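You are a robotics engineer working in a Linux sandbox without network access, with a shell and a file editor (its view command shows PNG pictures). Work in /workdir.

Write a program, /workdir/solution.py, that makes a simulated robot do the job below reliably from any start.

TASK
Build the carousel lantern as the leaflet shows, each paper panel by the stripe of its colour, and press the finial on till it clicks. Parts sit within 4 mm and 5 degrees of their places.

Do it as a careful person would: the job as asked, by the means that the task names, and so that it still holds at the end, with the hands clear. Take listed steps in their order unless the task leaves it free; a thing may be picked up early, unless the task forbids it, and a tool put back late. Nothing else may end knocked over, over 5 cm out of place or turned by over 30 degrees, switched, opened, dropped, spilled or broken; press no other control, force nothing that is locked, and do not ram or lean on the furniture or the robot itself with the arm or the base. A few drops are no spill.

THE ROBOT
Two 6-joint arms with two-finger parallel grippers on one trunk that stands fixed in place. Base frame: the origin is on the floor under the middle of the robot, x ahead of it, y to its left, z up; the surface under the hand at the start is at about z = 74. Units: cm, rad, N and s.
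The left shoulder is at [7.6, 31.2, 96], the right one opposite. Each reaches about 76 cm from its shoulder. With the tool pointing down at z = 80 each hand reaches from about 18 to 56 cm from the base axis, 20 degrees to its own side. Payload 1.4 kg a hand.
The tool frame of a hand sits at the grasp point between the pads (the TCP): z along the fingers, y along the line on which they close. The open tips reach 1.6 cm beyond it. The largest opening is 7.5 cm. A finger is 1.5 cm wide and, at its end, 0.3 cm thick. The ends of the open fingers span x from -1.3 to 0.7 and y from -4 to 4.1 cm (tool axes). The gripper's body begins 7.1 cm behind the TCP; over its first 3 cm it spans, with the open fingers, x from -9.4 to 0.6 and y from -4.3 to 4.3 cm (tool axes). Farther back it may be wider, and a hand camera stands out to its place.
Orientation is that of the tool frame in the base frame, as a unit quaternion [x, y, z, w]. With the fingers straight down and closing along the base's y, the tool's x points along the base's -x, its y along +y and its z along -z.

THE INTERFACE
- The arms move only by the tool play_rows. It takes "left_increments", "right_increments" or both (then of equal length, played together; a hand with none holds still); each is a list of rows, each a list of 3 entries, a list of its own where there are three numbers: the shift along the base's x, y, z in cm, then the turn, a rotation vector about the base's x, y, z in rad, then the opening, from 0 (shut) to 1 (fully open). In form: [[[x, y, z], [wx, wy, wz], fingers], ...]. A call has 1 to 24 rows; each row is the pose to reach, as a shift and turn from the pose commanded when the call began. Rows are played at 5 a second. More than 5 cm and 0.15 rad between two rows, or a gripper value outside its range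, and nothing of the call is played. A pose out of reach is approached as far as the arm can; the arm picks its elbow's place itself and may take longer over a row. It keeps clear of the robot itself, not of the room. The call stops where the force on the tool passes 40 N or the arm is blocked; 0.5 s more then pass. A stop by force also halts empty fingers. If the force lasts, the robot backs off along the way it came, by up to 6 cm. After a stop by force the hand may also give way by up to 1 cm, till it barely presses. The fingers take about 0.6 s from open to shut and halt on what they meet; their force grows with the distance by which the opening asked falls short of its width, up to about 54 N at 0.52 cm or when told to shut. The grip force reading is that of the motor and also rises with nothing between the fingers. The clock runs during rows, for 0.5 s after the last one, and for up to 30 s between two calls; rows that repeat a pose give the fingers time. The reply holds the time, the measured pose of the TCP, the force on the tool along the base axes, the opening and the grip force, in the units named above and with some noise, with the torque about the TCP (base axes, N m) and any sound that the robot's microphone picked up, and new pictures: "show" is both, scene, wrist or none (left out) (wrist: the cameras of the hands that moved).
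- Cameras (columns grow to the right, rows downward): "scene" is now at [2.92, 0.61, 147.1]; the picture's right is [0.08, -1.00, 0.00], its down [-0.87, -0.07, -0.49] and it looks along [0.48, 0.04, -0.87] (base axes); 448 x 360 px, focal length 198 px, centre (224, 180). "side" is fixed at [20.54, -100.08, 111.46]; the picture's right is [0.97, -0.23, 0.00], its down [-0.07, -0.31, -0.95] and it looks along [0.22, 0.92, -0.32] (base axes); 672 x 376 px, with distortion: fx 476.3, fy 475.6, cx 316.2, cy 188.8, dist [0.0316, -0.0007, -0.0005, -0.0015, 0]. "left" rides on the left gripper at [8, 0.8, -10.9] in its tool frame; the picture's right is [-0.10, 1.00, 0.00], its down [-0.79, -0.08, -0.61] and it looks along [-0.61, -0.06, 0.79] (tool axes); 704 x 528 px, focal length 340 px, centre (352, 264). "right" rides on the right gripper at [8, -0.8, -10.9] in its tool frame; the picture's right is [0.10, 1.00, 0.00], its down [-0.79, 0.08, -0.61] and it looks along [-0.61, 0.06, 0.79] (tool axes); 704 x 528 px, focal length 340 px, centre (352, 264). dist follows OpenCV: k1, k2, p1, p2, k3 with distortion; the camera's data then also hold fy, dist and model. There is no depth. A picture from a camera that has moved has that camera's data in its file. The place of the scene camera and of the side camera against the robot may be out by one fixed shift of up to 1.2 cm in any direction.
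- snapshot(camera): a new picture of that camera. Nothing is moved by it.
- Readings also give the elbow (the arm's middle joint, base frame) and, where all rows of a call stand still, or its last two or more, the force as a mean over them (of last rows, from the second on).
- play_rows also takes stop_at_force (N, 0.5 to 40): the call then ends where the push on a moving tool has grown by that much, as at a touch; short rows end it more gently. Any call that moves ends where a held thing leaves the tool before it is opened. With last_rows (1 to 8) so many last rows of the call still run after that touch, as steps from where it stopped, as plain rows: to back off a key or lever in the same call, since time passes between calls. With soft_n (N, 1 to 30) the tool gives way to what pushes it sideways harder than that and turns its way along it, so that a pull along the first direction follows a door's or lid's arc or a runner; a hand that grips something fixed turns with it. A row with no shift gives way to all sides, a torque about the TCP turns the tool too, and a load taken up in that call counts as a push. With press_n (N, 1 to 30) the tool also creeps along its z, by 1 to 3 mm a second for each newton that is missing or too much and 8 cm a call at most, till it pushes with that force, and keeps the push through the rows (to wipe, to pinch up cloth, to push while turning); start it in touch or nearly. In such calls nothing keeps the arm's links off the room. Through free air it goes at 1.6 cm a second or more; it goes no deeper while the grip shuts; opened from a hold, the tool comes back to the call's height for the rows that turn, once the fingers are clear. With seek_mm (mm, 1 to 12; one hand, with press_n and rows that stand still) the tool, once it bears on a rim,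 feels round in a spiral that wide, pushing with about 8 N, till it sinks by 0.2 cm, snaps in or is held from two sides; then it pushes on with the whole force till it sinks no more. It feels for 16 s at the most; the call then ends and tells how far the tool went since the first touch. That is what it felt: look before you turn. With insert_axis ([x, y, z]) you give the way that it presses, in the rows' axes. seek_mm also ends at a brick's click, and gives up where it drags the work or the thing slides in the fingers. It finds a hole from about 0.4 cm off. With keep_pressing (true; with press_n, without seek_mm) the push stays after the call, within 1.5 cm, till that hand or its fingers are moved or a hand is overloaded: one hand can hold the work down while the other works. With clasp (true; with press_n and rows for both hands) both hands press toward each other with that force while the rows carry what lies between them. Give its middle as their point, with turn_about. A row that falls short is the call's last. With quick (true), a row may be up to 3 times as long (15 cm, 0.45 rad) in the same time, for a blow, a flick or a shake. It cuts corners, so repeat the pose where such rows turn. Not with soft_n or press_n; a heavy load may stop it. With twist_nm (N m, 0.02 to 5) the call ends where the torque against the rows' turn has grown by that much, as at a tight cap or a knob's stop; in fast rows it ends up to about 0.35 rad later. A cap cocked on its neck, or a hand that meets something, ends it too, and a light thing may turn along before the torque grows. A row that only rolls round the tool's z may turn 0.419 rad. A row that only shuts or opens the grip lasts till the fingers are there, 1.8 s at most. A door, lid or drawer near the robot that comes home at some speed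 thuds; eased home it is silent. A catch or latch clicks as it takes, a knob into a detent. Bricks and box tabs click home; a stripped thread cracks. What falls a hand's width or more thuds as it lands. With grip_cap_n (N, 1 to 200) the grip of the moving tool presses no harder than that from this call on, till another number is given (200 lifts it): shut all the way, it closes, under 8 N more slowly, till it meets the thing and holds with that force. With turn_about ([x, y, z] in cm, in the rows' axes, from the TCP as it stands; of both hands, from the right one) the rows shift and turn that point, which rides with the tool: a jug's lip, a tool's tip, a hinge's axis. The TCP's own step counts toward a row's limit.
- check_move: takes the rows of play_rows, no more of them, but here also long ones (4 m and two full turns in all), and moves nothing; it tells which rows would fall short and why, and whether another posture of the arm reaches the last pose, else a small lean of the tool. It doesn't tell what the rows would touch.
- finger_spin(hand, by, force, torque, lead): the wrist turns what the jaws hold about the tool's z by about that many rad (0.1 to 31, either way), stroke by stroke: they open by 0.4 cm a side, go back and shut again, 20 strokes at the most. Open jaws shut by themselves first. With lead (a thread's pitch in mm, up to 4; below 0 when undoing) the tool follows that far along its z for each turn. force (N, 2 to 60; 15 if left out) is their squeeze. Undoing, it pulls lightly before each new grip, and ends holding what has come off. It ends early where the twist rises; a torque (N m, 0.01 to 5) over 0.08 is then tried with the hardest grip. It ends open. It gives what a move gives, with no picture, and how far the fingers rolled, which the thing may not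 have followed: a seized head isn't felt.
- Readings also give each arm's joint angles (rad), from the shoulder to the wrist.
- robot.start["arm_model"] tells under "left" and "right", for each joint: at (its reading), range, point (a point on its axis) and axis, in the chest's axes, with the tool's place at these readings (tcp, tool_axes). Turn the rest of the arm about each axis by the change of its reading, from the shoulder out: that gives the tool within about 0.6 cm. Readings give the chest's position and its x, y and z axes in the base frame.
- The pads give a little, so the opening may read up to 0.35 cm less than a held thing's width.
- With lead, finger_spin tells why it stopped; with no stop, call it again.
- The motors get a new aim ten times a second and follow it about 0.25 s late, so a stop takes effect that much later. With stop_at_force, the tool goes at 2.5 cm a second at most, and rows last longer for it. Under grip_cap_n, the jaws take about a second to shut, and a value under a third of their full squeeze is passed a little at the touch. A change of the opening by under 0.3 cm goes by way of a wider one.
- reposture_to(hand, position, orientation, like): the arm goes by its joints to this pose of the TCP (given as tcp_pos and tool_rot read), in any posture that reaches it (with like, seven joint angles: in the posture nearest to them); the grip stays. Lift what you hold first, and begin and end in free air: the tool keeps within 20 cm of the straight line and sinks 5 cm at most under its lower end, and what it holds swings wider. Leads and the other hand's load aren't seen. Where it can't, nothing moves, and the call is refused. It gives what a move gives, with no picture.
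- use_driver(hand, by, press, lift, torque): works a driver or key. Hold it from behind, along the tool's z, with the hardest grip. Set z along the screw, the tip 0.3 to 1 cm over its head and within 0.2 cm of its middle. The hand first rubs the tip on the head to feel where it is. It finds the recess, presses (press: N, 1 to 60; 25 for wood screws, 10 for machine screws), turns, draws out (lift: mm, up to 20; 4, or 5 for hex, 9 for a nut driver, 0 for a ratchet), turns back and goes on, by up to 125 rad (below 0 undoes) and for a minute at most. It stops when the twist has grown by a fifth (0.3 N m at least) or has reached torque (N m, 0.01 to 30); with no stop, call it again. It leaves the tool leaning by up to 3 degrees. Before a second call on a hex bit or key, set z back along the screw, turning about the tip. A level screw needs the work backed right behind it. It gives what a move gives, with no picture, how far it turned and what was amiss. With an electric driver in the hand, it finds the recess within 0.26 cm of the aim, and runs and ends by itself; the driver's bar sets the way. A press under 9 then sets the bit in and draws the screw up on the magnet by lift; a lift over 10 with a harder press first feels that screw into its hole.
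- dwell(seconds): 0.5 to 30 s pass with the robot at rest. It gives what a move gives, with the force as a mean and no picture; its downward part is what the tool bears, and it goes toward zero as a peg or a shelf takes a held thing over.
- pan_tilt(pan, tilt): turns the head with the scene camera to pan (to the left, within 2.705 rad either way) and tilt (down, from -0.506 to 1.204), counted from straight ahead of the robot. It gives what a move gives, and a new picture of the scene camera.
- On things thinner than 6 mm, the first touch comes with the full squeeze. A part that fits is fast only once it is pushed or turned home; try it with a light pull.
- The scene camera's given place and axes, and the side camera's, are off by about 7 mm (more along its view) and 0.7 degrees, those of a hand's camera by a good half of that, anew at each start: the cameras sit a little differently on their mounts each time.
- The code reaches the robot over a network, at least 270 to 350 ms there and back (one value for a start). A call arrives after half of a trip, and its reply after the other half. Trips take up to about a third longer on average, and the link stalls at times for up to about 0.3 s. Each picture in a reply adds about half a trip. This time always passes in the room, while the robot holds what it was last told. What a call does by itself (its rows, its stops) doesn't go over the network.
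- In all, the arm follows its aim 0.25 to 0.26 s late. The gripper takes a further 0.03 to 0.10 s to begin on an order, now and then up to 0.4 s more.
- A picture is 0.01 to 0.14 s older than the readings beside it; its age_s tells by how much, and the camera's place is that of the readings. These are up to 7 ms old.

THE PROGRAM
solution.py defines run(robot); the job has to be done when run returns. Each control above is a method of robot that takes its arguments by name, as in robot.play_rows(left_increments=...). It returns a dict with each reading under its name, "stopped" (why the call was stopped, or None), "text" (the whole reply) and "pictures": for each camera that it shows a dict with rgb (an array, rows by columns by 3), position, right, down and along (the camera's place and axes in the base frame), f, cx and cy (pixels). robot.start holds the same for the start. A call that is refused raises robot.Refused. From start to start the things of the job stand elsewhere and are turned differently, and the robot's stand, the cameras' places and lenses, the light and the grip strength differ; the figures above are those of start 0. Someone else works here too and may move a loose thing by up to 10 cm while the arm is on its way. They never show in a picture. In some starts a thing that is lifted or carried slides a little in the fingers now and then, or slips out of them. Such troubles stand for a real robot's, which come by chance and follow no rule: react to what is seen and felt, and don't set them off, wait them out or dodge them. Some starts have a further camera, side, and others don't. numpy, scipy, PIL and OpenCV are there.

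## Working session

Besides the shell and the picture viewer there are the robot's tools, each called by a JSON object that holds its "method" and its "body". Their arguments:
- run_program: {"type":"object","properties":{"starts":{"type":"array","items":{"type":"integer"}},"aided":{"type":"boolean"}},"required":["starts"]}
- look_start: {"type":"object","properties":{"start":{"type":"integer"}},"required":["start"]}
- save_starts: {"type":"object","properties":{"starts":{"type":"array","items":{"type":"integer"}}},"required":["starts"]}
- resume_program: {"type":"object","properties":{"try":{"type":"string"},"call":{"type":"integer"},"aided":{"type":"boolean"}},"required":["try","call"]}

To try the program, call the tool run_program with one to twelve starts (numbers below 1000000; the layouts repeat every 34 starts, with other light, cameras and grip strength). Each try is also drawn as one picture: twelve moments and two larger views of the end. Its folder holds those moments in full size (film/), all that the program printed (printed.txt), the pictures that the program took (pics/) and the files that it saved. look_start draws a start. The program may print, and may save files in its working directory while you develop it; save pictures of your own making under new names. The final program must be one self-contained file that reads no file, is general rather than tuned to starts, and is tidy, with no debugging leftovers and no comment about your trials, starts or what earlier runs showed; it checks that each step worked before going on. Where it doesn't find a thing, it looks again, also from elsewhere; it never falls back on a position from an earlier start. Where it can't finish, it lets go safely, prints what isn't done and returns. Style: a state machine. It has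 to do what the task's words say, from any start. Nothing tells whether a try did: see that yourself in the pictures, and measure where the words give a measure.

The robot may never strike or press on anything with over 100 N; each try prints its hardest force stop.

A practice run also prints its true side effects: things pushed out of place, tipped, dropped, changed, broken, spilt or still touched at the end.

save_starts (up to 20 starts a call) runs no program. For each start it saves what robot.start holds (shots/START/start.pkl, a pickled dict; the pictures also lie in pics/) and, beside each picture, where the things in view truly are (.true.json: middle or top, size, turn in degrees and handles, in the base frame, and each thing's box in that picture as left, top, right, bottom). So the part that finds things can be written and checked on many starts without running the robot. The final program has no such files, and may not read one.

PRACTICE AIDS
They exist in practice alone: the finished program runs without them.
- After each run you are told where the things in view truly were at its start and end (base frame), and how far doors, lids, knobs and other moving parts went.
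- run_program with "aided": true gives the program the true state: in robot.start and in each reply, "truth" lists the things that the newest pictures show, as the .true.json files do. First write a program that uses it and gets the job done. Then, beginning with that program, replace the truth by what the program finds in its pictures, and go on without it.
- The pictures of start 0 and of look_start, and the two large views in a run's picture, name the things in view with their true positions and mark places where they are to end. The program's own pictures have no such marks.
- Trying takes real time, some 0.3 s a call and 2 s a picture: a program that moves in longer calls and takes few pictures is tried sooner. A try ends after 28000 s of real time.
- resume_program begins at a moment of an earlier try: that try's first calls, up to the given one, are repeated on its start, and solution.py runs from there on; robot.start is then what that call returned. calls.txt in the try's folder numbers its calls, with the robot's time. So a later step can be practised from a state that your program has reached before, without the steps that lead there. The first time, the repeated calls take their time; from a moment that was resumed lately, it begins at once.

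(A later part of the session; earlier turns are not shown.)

```bash
cd /workdir; cat src/arm.py
```

```text
# ---------------------------------------------------------------- one arm

OPEN = 7.5
BACKLASH = np.array([3.6, 1.4, 0.4, 0.4, 1.9, 1.0]) * 1e-3
FRICTION = np.array([7.0, 21.0, 16.0, 14.0, 10.0, 9.0]) * 1e-3      # how far a joint trails its aim
DROOP = np.array([0.0, -3.0, -2.5, 0.0, 0.0, 0.0]) * 1e-3            # the aim at which a joint is unstrained
PULSE = np.array([15.0, 31.0, 22.0, 21.0, 16.0, 12.0]) * 1e-3       # the least pulse of the aim that moves a joint
PULSE_GAIN = np.array([0.35, 0.58, 0.5, 0.47, 0.36, 0.25])          # the share of the rest that the joint follows
SCATTER = np.array([1.8, 2.5, 2.7, 1.5, 1.1, 0.8]) * 1e-3           # how far it is off after a pulse
STIFFNESS = np.array([80.0, 80.0, 80.0, 10.0, 10.0, 10.0]) * 100    # N cm / rad
FEELERS = [1, 3, 4]
SAG = np.array([0.9, 1.1, 4.5, 13.0]) * 1e-3
SLACK = 2e-3
BENDING = np.array([3.0, 2.5, 2.0, 3.0, 5.0, 2.0]) * 1e-3


def finger_balls():
    """Balls that fill a finger whose pad is the plane y = 0."""
    rows = []
    for z, radius in ((1.38, 0.22), (0.95, 0.22), (0.5, 0.25), (0.0, 0.25), (-0.5, 0.28), (-1.1, 0.35),
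                      (-1.8, 0.5), (-2.7, 0.7), (-3.8, 0.95), (-5.0, 1.1), (-6.1, 1.15)):
        far = np.interp(z, (-5.1, -4.1, -1.8, 0.0, 1.6), (-9.5, -6.3, -3.2, -1.5, -0.6)) + radius
        count = int((0.7 - radius - far) / (1.5 * radius)) + 2
        rows += [(x, radius, z, radius) for x in np.linspace(far, 0.7 - radius, count)]
    return np.array(rows)


FINGER_BALLS = finger_balls()
PALM_BALLS = np.array([(x, y, -8.4, 1.5) for x in (-0.9, -3.2, -5.6, -7.9) for y in (-3.2, -1.1, 1.1, 3.2)]
                      + [(-0.1, y, -6.8, 0.85) for y in np.linspace(-3.6, 3.6, 9)]
                      + [(x, y, -7.1, 0.9) for x in (-1.6, -3.1, -4.6, -6.1, -7.6) for y in (-1.3, 0, 1.3)]
                      + [(-4.4, 0, -11.5, 3.2), (-4.4, 0, -14.5, 3.1), (-4.4, 0, -17.5, 3.1)]
                      + [(x, 0, -13.2 + 0.1 * x, 0.9) for x in (0.0, 1.7, 3.4, 5.1)])


def gravity_torques(hand, q):
    _, p, axes = chain(hand, q)
    centres = np.array([(p[1] + p[2]) / 2, (p[2] + p[3]) / 2, (p[3] + p[4]) / 2, p[4] - 5.3 * axes[5]])
    weights = np.array([1.5, 1.0, 0.45, 1.2]) * 0.0981
    levers = [weights[j - 1:] @ (centres[j - 1:] - p[j]) for j in range(1, 5)]
    return np.array([lever[0] * axis[1] - lever[1] * axis[0] for lever, axis in zip(levers, axes[1:])])


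def moved_balls(T, balls):
    return np.column_stack([apply(T, balls[:, :3]), balls[:, 3]])


class Arm:
    """What an arm's readings mean, and how to aim it so that it truly arrives."""

    def __init__(self, rig, hand):
        self.rig, self.world, self.hand = rig, rig.world, hand
        self.world.arms.append(self)
        self.mount = Body(self.world, hand + " mount")
        self.world.put(self.mount, pose(shoulder(hand)), [1.5, 1.5, 1.0, 0.007, 0.007, 0.0])
        self.slots = self.world.reserve(self, 22)
        self.errors = np.concatenate([np.zeros(6), SAG, BACKLASH, np.zeros(6)])
        sigma = np.concatenate([[0.025, 0.025, 0.025, 0.05, 0.04, 0.05], 0.4 * SAG + 4e-4,
                                0.25 * BACKLASH + 2e-4, [SLACK] * 6])
        self.world.covariance[self.slots, self.slots] = np.diag(sigma ** 2)
        self.camera = Body(self.world, hand + " camera")
        self.world.put(self.camera, camera_mount(hand), [0.25, 0.25, 0.6, 0.008, 0.008, 0.008], self)
        self.read = self.joints_in(rig.robot.start)
        self.aim = self.read.copy()
        self.play, self.lean = np.zeros(6), np.zeros(6)
        self.trail, self.pulse = np.array([DROOP + FRICTION, DROOP - FRICTION]), np.array([PULSE, PULSE])
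        self.grip, self.opening, self.held = OPEN, OPEN, None
        self.refresh()
        self.world.measure(None, self, self.tool, np.diag([1.5, 1.5, 1.5, 0, 0, 0]), np.zeros(6))

    # ---- as a node of the world

    def basis(self, q, play):
        G = np.zeros((6, 22))
        G[:, :6] = G[:, 16:] = np.eye(6)
        G[1:5, 6:10] = np.diag(gravity_torques(self.hand, q))
        G[:, 10:16] = -np.diag(play)
        return G

    def refresh(self):
        G = self.basis(self.read, self.play)
        self.joints = self.read + G @ self.errors
        self.offset = self.mount.local @ pose(-shoulder(self.hand))
        self.tool, points, axes = self.chain(self.joints)
        self.twists = np.vstack([np.cross(points, axes).T, axes.T]) @ G

    def chain(self, q):
        T, points, axes = chain(self.hand, q)
        return self.offset @ T, apply(self.offset, points), axes @ self.offset[:3, :3].T

    def tool_at(self, q):
        return self.offset @ forward(self.hand, q)

    def joints_for(self, tool):
        return inverse(self.hand, inv(self.offset) @ tool)

    def margin(self, q):
        """How much room the joints have in this true posture; negative when it is out of reach."""
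        return -1.0 if q is None else joint_margin(q - self.joints + self.read)

    def pose(self):
        return self.tool

    def jacobian(self):
        J = self.mount.jacobian()
        J[:, self.slots] = self.twists
        return J

    def correct(self, step):
        self.errors += step[self.slots]
        self.refresh()

    def hand_balls(self, opening):
        fingers = [(FINGER_BALLS + [0, opening / 2, 0, 0]) * [1, side, 1, 1] for side in (-1, 1)]
        return np.vstack(fingers + [PALM_BALLS, [8.3, 0.8 * SIDE[self.hand], -12.2, 2.0]])

    def balls(self, q=None, local=None):
        """Balls that fill the arm, and those given in the tool's frame, with these joints."""
        T, p, axes = self.chain(self.joints if q is None else q)
        links = [(*(p[1] + share * (p[2] - p[1])), 4.5) for share in (0.5, 0.75, 1.0)]
        links += [(*(p[3] + share * (p[2] + 5.0 * UP - p[3])), 4.2) for share in (0.0, 0.2, 0.4, 0.6, 0.8, 1.0)]
        links.append((*(p[4] + 7.0 * axes[4] + 0.3 * (p[3] - p[4])), 4.6))
        return np.vstack([moved_balls(T, self.hand_balls(self.opening) if local is None else local), links])

    # ---- readings

    def joints_in(self, reply):
        """The joints as read, from all that a reply tells of them."""
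        q = joints_from_reading(self.hand, reply[self.hand + "_joint angles"])
        T = forward(self.hand, q)
        turn = Rotation.from_quat(reply[self.hand + "_tool_rot"]).as_matrix()
        miss = np.concatenate([reply[self.hand + "_tcp_pos"] - T[:3, 3], rotvec(turn @ T[:3, :3].T)])
        trust = np.repeat([1 / 0.015, 1 / 0.0014], 3)
        J = jacobian(self.hand, q) * trust[:, None]
        return q + np.linalg.solve(J.T @ J + np.eye(6) / 0.0012 ** 2, J.T @ (miss * trust))

    def note(self, read, play=None):
        """Takes in a new reading; what the model cannot explain fades as the arm moves on."""
        change = read - self.read
        self.play = np.clip(self.play + change / BACKLASH, -1, 1) if play is None else play
        keep = math.exp(-np.abs(change).max() / 0.3)
        slack = slice(self.slots.stop - 6, self.slots.stop)
        P = self.world.covariance
        P[slack] *= keep
        P[:, slack] *= keep
        P[slack, slack] += np.diag((1 - keep ** 2) * SLACK ** 2 + np.minimum(0.15 * np.abs(change), 5e-4) ** 2)
        self.errors[16:] *= keep
        self.read = read
        self.refresh()

    def calm(self):
        """The aim that leaves all joints at rest where they are."""
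        return self.read + self.trail.mean(0)

    # ---- moving

    def send(self, aims, **options):
        """Plays rows that aim at these joints; false if the arm was stopped or fell short."""
        for k in range(0, len(aims), 24):
            start = forward(self.hand, self.aim)
            poses = [forward(self.hand, q) for q in aims[k:k + 24]]
            rows = [[(T[:3, 3] - start[:3, 3]).tolist(), rotvec(T[:3, :3] @ start[:3, :3].T).tolist(),
                     self.grip / OPEN] for T in poses]
            self.reply = self.rig.call("play_rows", **{self.hand + "_increments": rows}, **options)
            self.aim = aims[k:k + 24][-1].copy()
            if self.reply["stopped"] or "out of reach" in self.reply["text"]:
                self.note(self.joints_in(self.reply))
                self.aim, self.lean = self.read.copy(), np.zeros(6)
                if not self.reply["stopped"]:
                    self.aim_anew()
                return False
        return True

    def aim_anew(self):
        """After a move that fell short the robot's aim is not known: this sets it to where the arm is."""
        T = forward(self.hand, self.aim)
        with contextlib.suppress(self.rig.robot.Refused):
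            self.rig.call("reposture_to", hand=self.hand, position=T[:3, 3].tolist(),
                          orientation=Rotation.from_matrix(T[:3, :3]).as_quat().tolist(),
                          like=list(self.reply[self.hand + "_joint angles"]))

    def in_steps(self, aims):
        """The same aims, with rows put in between where one would be too long."""
        rows, last = [], self.aim
        for q in np.clip(aims, JOINT_LOW + 0.003, JOINT_HIGH - 0.003):
            A, B = forward(self.hand, last), forward(self.hand, q)
            count = int(max(distance(A, B) / 4.8, angle(A, B) / 0.144)) + 1
            rows += [last + (q - last) * (k + 1) / count for k in range(count)]
            last = q
        return rows

    def follow(self, path, rest=1, free=True):
        """Takes the true joints along a path, a row for each point, leading each joint by its friction."""
        aims, last, play = [], self.joints, self.play.copy()
        edge, stretch = last.copy(), np.zeros(6)
        for q in path:
            going = np.abs(q - edge) > 0.0015
            lean = np.where(going, np.sign(q - edge), self.lean)
            stretch = np.where(lean == self.lean, stretch, 0.0) + np.abs(q - last)
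            edge = np.where(going, q, edge)
            play, self.lean, last = np.where(going, lean, play), lean, q
            aims.append(q - self.basis(q, play) @ self.errors + ((1 + np.outer([1, -1], lean)) * self.trail).mean(0))
        before = self.read
        if not self.send(self.in_steps(aims + [aims[-1]] * rest)):
            return False
        read = self.joints_in(self.reply)
        self.note(read, np.where(stretch > 0.012, play, np.clip(self.play + (read - before) / BACKLASH, -1, 1)))
        if free:
            which = (self.lean < 0).astype(int), np.arange(6)
            news = np.clip(self.aim - self.read - self.trail[which], -0.5 * FRICTION, 0.5 * FRICTION)
            self.trail[which] += 0.2 * (stretch > 0.03) * news
        else:
            self.strained()
        return True

    def strained(self):
        """A push bends the arm in ways that its readings do not show."""
        slack = slice(self.slots.stop - 6, self.slots.stop)
        self.world.covariance[slack, slack] += np.diag(np.square(BENDING))

    def line(self, goals, step):
        """The joints along straight ways of the tool through these poses, or None if they leave the arm's reach."""
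        path = []
        for start, goal in zip([self.tool] + goals, goals):
            count = int(max(distance(start, goal) / step, angle(start, goal) / (0.04 * step))) + 1
            path += [self.joints_for(between(start, goal, (k + 1) / count)) for k in range(count)]
        return path if min(map(self.margin, path)) > min(0.0, self.margin(self.joints) - 0.01) else None

    def glide(self, goals, step, free=True):
        path = self.line(goals, step)
        return path is not None and self.follow(path, free=free)

    def nudge(self, change):
        """Knocks some joints on by small steps, with one short pulse of their aims, and leaves all calm."""
        way = np.sign(change) * (np.abs(change) > 3e-4)
        wanted = np.abs(way) * (change + BACKLASH * (way - self.play))
        which = (way < 0).astype(int), np.arange(6)
        calm, before = self.calm(), self.read
        self.lean = np.zeros(6)
        if not self.send(self.in_steps([calm, calm + way * self.pulse[which] + wanted / PULSE_GAIN, calm + wanted])):
            return False
        self.note(self.joints_in(self.reply))
        log('    nudge', wanted * 1e3, (self.read - before) * 1e3, self.pulse[which] * 1e3)  #D
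        short = way * (wanted - self.read + before) / PULSE_GAIN
        self.pulse[which] = np.clip(self.pulse[which] + 0.3 * short, 0.6 * PULSE, 1.6 * PULSE)
        return True

    def levers(self, point):
        """How a frame that rides on the tool shifts and turns with each joint."""
        J = jacobian(self.hand, self.joints)
        J[:3] -= hat(self.tool[:3, :3] @ point[:3, 3]) @ J[3:]
        return J

    def fall(self, point):
        """The shift of such a frame when the shoulder alone lowers it by 1 cm."""
        J = self.levers(point)
        return -J[:3, 1] / J[2, 1]

    def miss(self, point, goal, tolerance, height=0.0):
        """How far such a frame is from its goal, and what each joint does about it, in tolerances.

        With a height, it is to be so far up the arc on which the shoulder would lower it to the goal.
        """
        here, skew = self.tool @ point, np.eye(6)
        error = np.concatenate([goal[:3, 3] - here[:3, 3], rotvec(goal[:3, :3] @ here[:3, :3].T)])
        if height:
            error[:3] -= height * self.fall(point)
            skew[:2, 2] = self.fall(point)[:2]
        weigh = np.kron(np.eye(2), goal[:3, :3].T) @ skew / np.asarray(tolerance, float)[:, None]
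        return weigh @ error, weigh @ self.levers(point)

    def is_at(self, *target):
        return np.abs(self.miss(*target)[0]).max() <= 1.0

    def settle(self, *target, tries=5):
        """Nudges the joints that help most until the frame is within the tolerance (in the goal's axes)."""
        for _ in range(tries):
            if self.is_at(*target):
                break
            error, J = self.miss(*target)
            options = []
            for used in list(itertools.product((0.0, 1.0), repeat=6))[1:]:
                A = J * used
                change = np.linalg.solve(A.T @ A + np.eye(6) / 0.03 ** 2, A.T @ error)
                change *= min(1.0, 0.03 / max(np.abs(change).max(), 1e-9))
                risk = np.square(A).sum(0) @ (SCATTER ** 2 + np.square(0.25 * change))
                options.append((np.square(error - A @ change).sum() + risk, change))
            left, change = cheapest(options)
            if left > 0.85 * error @ error or not self.nudge(change):
                break
        return self.is_at(*target)

    def feel(self, point, shifts, step=0.2):
        """Takes such a frame through small shifts with only the shoulder and the soft wrist, ready for a touch."""
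        J, path, last = self.levers(point)[:3, FEELERS], [], np.zeros(3)
        for shift in shifts:
            for s in np.linspace(last, shift, int(np.linalg.norm(shift - last) / step) + 2)[1:]:
                path.append(self.joints + np.eye(6)[:, FEELERS] @ np.linalg.solve(J, s))
            last = shift
        self.lean = np.zeros(6)
        return self.follow(path, free=False)

    def press(self, point, force):
        """Pushes such a frame down with about this force."""
        push = -force * self.levers(point)[2] / STIFFNESS
        if self.send(self.in_steps([self.calm() + push + FRICTION * np.sign(push) * [0, 1, 1, 0, 0, 0]] * 3)):
            self.note(self.joints_in(self.reply))
        self.strained()

    def relax(self):
        """Takes the strain off the joints, so that the hand will not jump when it lets go."""
        self.lean = np.zeros(6)
        if self.send(self.in_steps([self.calm()])):
            self.note(self.joints_in(self.reply))

    def fingers(self, width, force=None):
        """Opens or shuts the grip to this width, with the arm at rest."""
        self.grip = min(width, OPEN)
        options = {} if force is None else {"grip_cap_n": force}
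        if self.send([self.aim] * (4 if width == 0.0 else 2), **options):
            self.note(self.joints_in(self.reply))


class Rig:
    """The robot with its two arms and its cameras."""

    def __init__(self, robot):
        self.robot, self.world = robot, World()
        self.arms = [Arm(self, hand) for hand in HANDS]
        self.head = Body(self.world, "scene camera")
        self.has_clicked = False

    def listen(self, reply):
        sounds = [line for line in reply["text"].splitlines() if line.startswith("heard")]
        self.has_clicked |= any("snap" in sound or "click" in sound for sound in sounds)
        return reply

    def call(self, name, **arguments):
        reply = self.listen(getattr(self.robot, name)(**arguments))
        for arm in self.arms:
            arm.opening = float(reply[arm.hand + "_opening"])
            if arm.hand + "_increments" not in arguments:
                read = arm.joints_in(reply)
                if distance(forward(arm.hand, read), forward(arm.hand, arm.read)) > 0.06:
                    arm.note(read)
        return reply

    def other(self, arm):
        return self.arms[1 - self.arms.index(arm)]

    def look(self, arm):
        data = self.listen(self.robot.snapshot(camera=arm.hand))["pictures"][arm.hand]
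        read = inverse(arm.hand, camera_pose(data) @ inv(camera_mount(arm.hand)))
        if read is not None and np.abs(read - arm.read).max() < 0.05:
            arm.note(read)
        rail = [(0.3, y, z) for y in np.linspace(-3, 3, 13) for z in (-7.6, -8.2, -8.8)]
        return Picture(self.world, arm.camera, data, apply(arm.tool, rail))

    def look_from_above(self):
        data = self.robot.snapshot(camera="scene")["pictures"]["scene"]
        self.world.put(self.head, camera_pose(data), [0.5, 0.5, 0.8, 0.012, 0.012, 0.012])
        slab = [(x, y, 86.0) for x in range(6, 15, 2) for y in range(-16, 17, 4)]
        return Picture(self.world, self.head, data, np.array(slab))
```

```bash
cd /workdir; cat src/plan.py; cat t35.py; cat dry.py; cat st.py; cat mk.sh
```

```text
# ---------------------------------------------------------------- keeping clear of things

SAFE = 1.3
BACK_OFF = 4.0


def backed_off(tool, by=BACK_OFF):
    return tool @ pose((0, 0, -by))


def shape_balls(shape):
    """Balls that roughly fill a shape's solids."""
    rows = []
    for *centre, hx, hy, hz, is_round in shape.solids:
        half = np.array([hx, hy, hz])
        radius = max(half.min(), 0.2)
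        spans = np.maximum(half - radius, 0.0)
        steps = [np.linspace(-s, s, int(math.ceil(2 * s / max(1.4 * radius, 1.2) - 0.01)) + 1) for s in spans]
        points = np.array(list(itertools.product(*steps)))
        if is_round:
            points[:, :2] *= np.minimum(1.0, spans[0] / (np.hypot(*points[:, :2].T) + 1e-9))[:, None]
        rows.append(np.column_stack([points + centre, np.full(len(points), radius)]))
    return np.vstack(rows)


def balls_gap(a, b):
    return float((cdist(a[:, :3], b[:, :3]) - a[:, 3:] - b[:, 3]).min(initial=99.0))


class Room:
    """The room that one arm has, with a given opening of its grip and what it carries."""

    def __init__(self, arm, opening=None, load=None, ignore=(), partner=None):
        self.arm = arm
        things = [b for b in arm.world.things() if not any(b.rides_on(node) for node in (arm, *ignore))]
        self.solids = Solids([(b.shape, b.pose()) for b in things])
        self.local = arm.hand_balls(arm.opening if opening is None else opening)
        self.local[:, 3] += np.clip(-0.07 * self.local[:, 2], 0.0, 0.5)
        if load is not None:
            self.local = np.vstack([self.local, moved_balls(load[1], shape_balls(load[0]))])
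        self.partner = arm.rig.other(arm).balls() if partner is None else partner

    @classmethod
    def now(cls, arm, **options):
        return cls(arm, load=None if arm.held is None else (arm.held.shape, arm.held.local), **options)

    def gap(self, q):
        if self.arm.margin(q) < 0.01:
            return -9.0
        balls = self.arm.balls(q, self.local)
        return min(self.solids.gap(balls), balls_gap(balls, self.partner) - 1.2)

    def gap_at(self, *tools):
        return min(self.gap(self.arm.joints_for(T)) for T in tools)

    def way_out(self, tool):
        """A pose straight behind this one where the hand has room, or as much as it gets."""
        best, best_gap = backed_off(tool), -8.0
        for by in np.arange(BACK_OFF, 13.0):
            gap = self.gap_at(backed_off(tool, by))
            if gap > best_gap + 0.15:
                best, best_gap = backed_off(tool, by), gap
            if gap > SAFE + 0.2 or gap < best_gap - 0.3:
                break
        return best

    @staticmethod
    def span(a, b):
        """At most how far anything on the arm travels between two postures."""
        return float(np.linalg.norm((b - a) * [55, 55, 50, 36, 30, 16]))

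    def is_free(self, a, b, ends):
        length, done = self.span(a, b), 0.0
        while done < length:
            q = a + (b - a) * done / length
            need = min([SAFE] + [gap - 0.2 + 0.04 * self.span(q, end) for end, gap in ends])
            gap = self.gap(q)
            if gap < need:
                return False
            done += max(1.0, gap - 0.5)
        return True

    def route(self, start, goal):
        """Postures to go by in straight joint moves (two random trees that meet), or None."""
        ends = [(q, min(self.gap(q), SAFE)) for q in (start, goal)]
        if self.is_free(start, goal, ends):
            return [start, goal]
        trees = [[[start]], [[goal]]]
        for attempt in range(500):
            grown, waiting = trees[attempt % 2], trees[1 - attempt % 2]
            if attempt < 6:
                branch = grown[0]
                T = self.arm.tool_at(branch[0])
                q = self.arm.joints_for(shifted(T, (5 * UP, -6 * T[:3, 2], 10 * UP)[attempt // 2]))
            else:
                branch = grown[RANDOM.integers(len(grown))]
                q = branch[-1] + RANDOM.normal(size=6) * [0.2, 0.2, 0.25, 0.3, 0.25, 0.4] * RANDOM.uniform(0.2, 1.3)
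            if self.gap(q) > min(SAFE, ends[attempt % 2][1]) and self.is_free(branch[-1], q, ends):
                grown.append(branch + [q])
                for far in sorted(waiting, key=lambda b: self.span(b[-1], q))[:3]:
                    if self.is_free(q, far[-1], ends):
                        way = grown[-1] + far[::-1]
                        return self.shortened(way[::-1] if attempt % 2 else way, ends)
        return None

    def shortened(self, way, ends):
        for _ in range(3):
            k = 1
            while k < len(way) - 1:
                nearer = (way[k - 1] + 2 * way[k] + way[k + 1]) / 4
                if self.is_free(way[k - 1], way[k + 1], ends):
                    del way[k]
                    continue
                if self.is_free(way[k - 1], nearer, ends) and self.is_free(nearer, way[k + 1], ends):
                    way[k] = nearer
                k += 1
        return way

    def paced(self, way):
        """A point for each row along a route: slower near things, at corners and at the ends."""
        path = []
        for a, b in zip(way, way[1:]):
            A, B = self.arm.tool_at(a), self.arm.tool_at(b)
            length = max(distance(A, B), 0.6 * self.span(a, b), 32 * angle(A, B), 1e-3)
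            done = 0.0
            while done < length:
                room = self.gap(a + (b - a) * done / length)
                done += min(4.3, 1.2 + 1.2 * max(room, 0.0), 1.5 + done, 0.8 + 0.55 * (length - done))
                path.append(a + (b - a) * min(done / length, 1.0))
        return path


def viewpoint(hand, target, reach, azimuth, slant, offside):
    """The tool pose whose camera sees the target from this far, this much off the fingers' direction."""
    ray = np.array([math.sin(slant) * math.cos(azimuth), math.sin(slant) * math.sin(azimuth), -math.cos(slant)])
    R = down(azimuth, slant - offside)
    return pose(target - reach * ray - R @ camera_mount(hand)[:3, 3], R)


def strain(arm, q, least=0.055):
    """A cost for postures near the joints' ends or with the arm stretched out."""
    margin = arm.margin(q)
    return math.inf if margin < least else 6.0 * max(0.0, 0.3 - margin) ** 2 / 0.09


def share_in_sight(arm, q, points, solids, partner):
    """The share of these points that the arm's camera would see from this posture."""
    camera = arm.tool_at(q) @ arm.camera.local
    seen, eye = apply(inv(camera), points), camera[:3, 3]
    balls = np.vstack([arm.balls(q), partner])
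    balls = balls[np.linalg.norm(balls[:, :3] - eye, axis=1) > balls[:, 3] + 2.5]
    framed = (np.abs(seen[:, :2]) < seen[:, 2:] * [0.95, 0.7]).all(1)
    return float(np.mean(framed & ~balls_hide(balls, points, eye, 0.4) & ~solids.hide(points, eye, 0.0)))


def best_view(arm, points, reach, wish, through=(), partner=None, lowest=TABLE_Z):
    """A free posture from which the camera sees these points; `wish` prices its azimuth and slant."""
    room = Room.now(arm, partner=partner)
    solids = Solids([(b.shape, b.pose()) for b in arm.world.things() if b not in through])
    options = []
    for azimuth, slant in itertools.product(np.arange(-180, 180, 15) * DEGREE, np.arange(12, 85, 9) * DEGREE):
        price = wish(azimuth, slant)
        for scale, offside in itertools.product((0.85, 1.0, 1.2, 1.45, 1.8), (8, 22, 36)) if price < 12 else ():
            q = arm.joints_for(viewpoint(arm.hand, points.mean(0), scale * reach, azimuth, slant, offside * DEGREE))
            cost = price + strain(arm, q) + 3 * abs(math.log(scale))
            if cost < math.inf:
                options.append((cost + 0.01 * room.span(q, arm.joints), q))
    best, best_cost = None, math.inf
    for cost, q in sorted(options, key=lambda option: option[0]):
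        if cost >= best_cost:
            break
        if arm.tool_at(q)[2, 3] > lowest and room.gap(q) > SAFE + 0.4:
            cost += 8 * (1 - share_in_sight(arm, q, points, solids, room.partner))
            if cost < best_cost:
                best, best_cost = q, cost
    return best


def liking(azimuth=None, slant=45 * DEGREE, weight=1.0):
    """A wish for views from about this direction."""
    def price(a, s):
        off = 0.0 if azimuth is None else wrap(a - azimuth)
        return weight * (np.square(off / 0.5) + np.square((s - slant) / 0.3))
    return price
# simulated search for each light, with ideal sight
exec(open('off.py').read())
import tt
log=lambda *a:None
class P(Picture):
    def __init__(s,world,cam,f,size):
        s.world,s.camera,s.focal,s.size=world,cam,f,np.array(size);s.centre=s.size/2
for s in map(int,sys.argv[1:]):
    st=pickle.load(open(f'shots/{s}/start.pkl','rb'));out=[]
    for i in (0,1):
        rig=Rig(Stub(st));kit=kit_from_truth(rig,tt.things(s));H=Hands(kit);S=Search(H);L=kit.lights[i]
        if not L.is_known(): out.append('unlisted');continue
        T0=L.pose();L.parent=L.local=None;views=[0,0]
        def jump(arm,q): arm.read=arm.read+q-arm.joints;arm.refresh()
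        H.follow=lambda arm,path,rest=1:jump(arm,path[-1]);H.spread=lambda *a:None
        def look(arm): views[0]+=1;return P(rig.world,arm.camera,340.,(704,528))
        def above():
            rig.world.put(rig.head,pose((2.92,.6,147.1),np.array([[0,-1,0],[-.87,0,-.49],[.49,0,-.87]]).T),np.zeros(6));return P(rig.world,rig.head,198.,(448,360))
        rig.look=look;rig.look_from_above=above;rig.call=lambda *a,**k:None
        top=around(apply(T0,1.8*UP),1.2)
        def vis(pic): return pic.frames(top).all() and pic.hidden(top,L).mean()<.3
        def guesses(pic,t,c=None): return [T0] if vis(pic) else []
        def spot(pic,t):
            if t is not L: return t.is_known()
            if vis(pic) and pic.overlooks(T0[:3,3]):
                ray=unit(T0[:3,3]-pic.camera.pose()[:3,3])
                if not L.is_known(): rig.world.put(L,T0,np.zeros(6));L.hint=(0,ray);views[1]=views[0]
                elif L.hint and ray@L.hint[1]<.9: L.hint=None
                return True
            return None if L.is_known() else False
        kit.guesses=guesses;kit.spot=spot;kit.discover=lambda *a:False;L.is_sure=lambda:L.hint is None
        t=time.time();r=S.find(L);out.append('%s %s first %d all %d %.0fs'%(T0[:2,3].round(),r,views[1],views[0],time.time()-t))
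    print(s,out,flush=True)
# dry run of the whole job with an ideal fake robot (no pictures: all is where the truth says)
import pickle,sys,os,json,time,numpy as np
sys.path.insert(0,'/workdir');os.chdir('/workdir');import tt
s=int(sys.argv[1]);st=pickle.load(open(f'shots/{s}/start.pkl','rb'));TH=tt.things(s)
os.makedirs('/tmp/dry',exist_ok=True);os.chdir('/tmp/dry')
for m in "geom kin shapes world vision arm plan parts choice skills job debug truth".split(): exec(compile(open(f'/workdir/src/{m}.py').read(),f'/workdir/src/{m}.py','exec'))
_LOG=open(f'log{s}.txt','w');FRICTION*=0;DROOP*=0;PULSE*=0;PULSE_GAIN[:]=1
W=[1];J=[None]
class R:
    start=st;Refused=ValueError
    def __init__(r): r.T={h:pose(st[h+'_tcp_pos'],Rotation.from_quat(st[h+'_tool_rot']).as_matrix()) for h in HANDS};r.o=dict(left=7.5,right=7.5);r.t=0;r.n=0;r.pics=0
    def rep(r):
        job=J[0];_T[0]=r.t
        d=dict(st,text='heard: snap' if job.part is job.kit.finial and job.holder() and job.kit.finial.over(job.kit.finial.places()[0])[1]<.2 and job.kit.finial.over(job.kit.finial.places()[0])[0]<1 else '',stopped=None,t=r.t)
        for h,T in r.T.items():
            q=inverse(h,T);S=SIDE[h]
            d.update({h+'_contact_force':[0,0,0],h+'_tcp_pos':T[:3,3],h+'_tool_rot':Rotation.from_matrix(T[:3,:3]).as_quat(),h+'_joint angles':[-S*q[0],q[1],0,q[2],q[3],S*q[4]+np.pi/2,S*q[5]],h+'_opening':r.o[h]})
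        return d
    def play_rows(r,**k):
        for h in r.T:
            rows=k.get(h+'_increments')
            if rows:
                C=r.T[h];P=C;assert len(rows)<=24
                for a,b,c in rows:
                    T=pose(C[:3,3]+a,rot(b)@C[:3,:3]);assert distance(P,T)<=5 and angle(P,T)<=.15,(distance(P,T),angle(P,T));P=T
                r.T[h]=T;r.o[h]=c*7.5 if c>0 else (r.o[h] if getattr(r,h,1)==0 else W[0]-.05);setattr(r,h,c);r.t+=.2*len(rows)+.85;r.n+=1
        return r.rep()
    def pan_tilt(r,**k): return r.rep()
    def reposture_to(r,**k): return r.rep()
    def snapshot(r,camera):
        p=dict(st['pictures'][camera])
        if camera!='scene':
            C=r.T[camera]@camera_mount(camera);p.update(position=C[:3,3],right=C[:3,0],down=C[:3,1],along=C[:3,2])
        r.t+=.5;r.pics+=1;return dict(pictures={camera:p},text='')
_g=Hands.grip
def grip(s,arm,part,hold): W[0]=part.width;return _g(s,arm,part,hold)
Hands.grip=grip
Picture.locate=lambda *a,**k:True
Kit.spot=lambda s,p,t:t.is_known()
Kit.discover=lambda *a:False
Kit.sort_panels=lambda *a:None
Thing.is_sure=lambda s:s.is_known()
_K=Kit;rob=R();job=Job.__new__(Job);J[0]=job
def mk(rig):
    global Kit;Kit=_K;return kit_from_truth(rig,TH)
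Kit=mk;job.__init__(rob);t0=time.time();job.run()
L=open(f'log{s}.txt').read()
print(s,'sim %.0f calls %d pics %d cpu %.0f'%(rob.t,rob.n,rob.pics,time.time()-t0),'passes',L.count('== PASS'),'drags',L.count('dragged'),'nowatch',L.count('NO WATCH'),[l[13:110] for l in L.split('\n') if 'TROUBLE' in l][:8],flush=True)
import sys,re,glob,collections
B=sys.argv[1]
for f in sorted(glob.glob(f'runs/{B}_start*/log.txt'),key=lambda f:int(re.search(r'start(\d+)',f)[1])):
    L=open(f).read().split('\n');out=[];cur='';t0=0
    for l in L:
        w=l.split()
        if len(w)<3: continue
        if '>> FIT' in l: cur+=w[3][0]
        if '== PASS' in l: cur+='H'
        if 'TROUBLE' in l: cur+='c' if 'Changed' in l else '!'
        if '== MAKE_WAY' in l: cur+='W'
        if '== SET_DOWN' in l: cur+='D'
        if '== FIND' in l: cur+='?'
        if 'NO WATCH' in l: cur+='n'
        if '>> CHECK' in l or 'SKIP' in l:
            nm=w[3] if 'CHECK' in l else 'SKIP';out.append(nm[:4]+':'+cur);cur=''
    print(re.search(r'start(\d+)',f)[1],' '.join(out),cur,L[-2].split()[0])
#!/bin/sh
# ./mk.sh d  -> debug build;  ./mk.sh -> final build
cd /workdir; F="src/geom.py src/kin.py src/shapes.py src/world.py src/vision.py src/arm.py src/plan.py src/parts.py src/choice.py src/skills.py src/job.py"
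if [ "$1" = d ]; then shift; cat $F src/debug.py $(for m in "$@"; do echo src/$m.py; done) > solution.py; else cat src/head.py $F | grep -v '#D$' > solution.py; fi
python -m py_compile solution.py; wc -l solution.py
```

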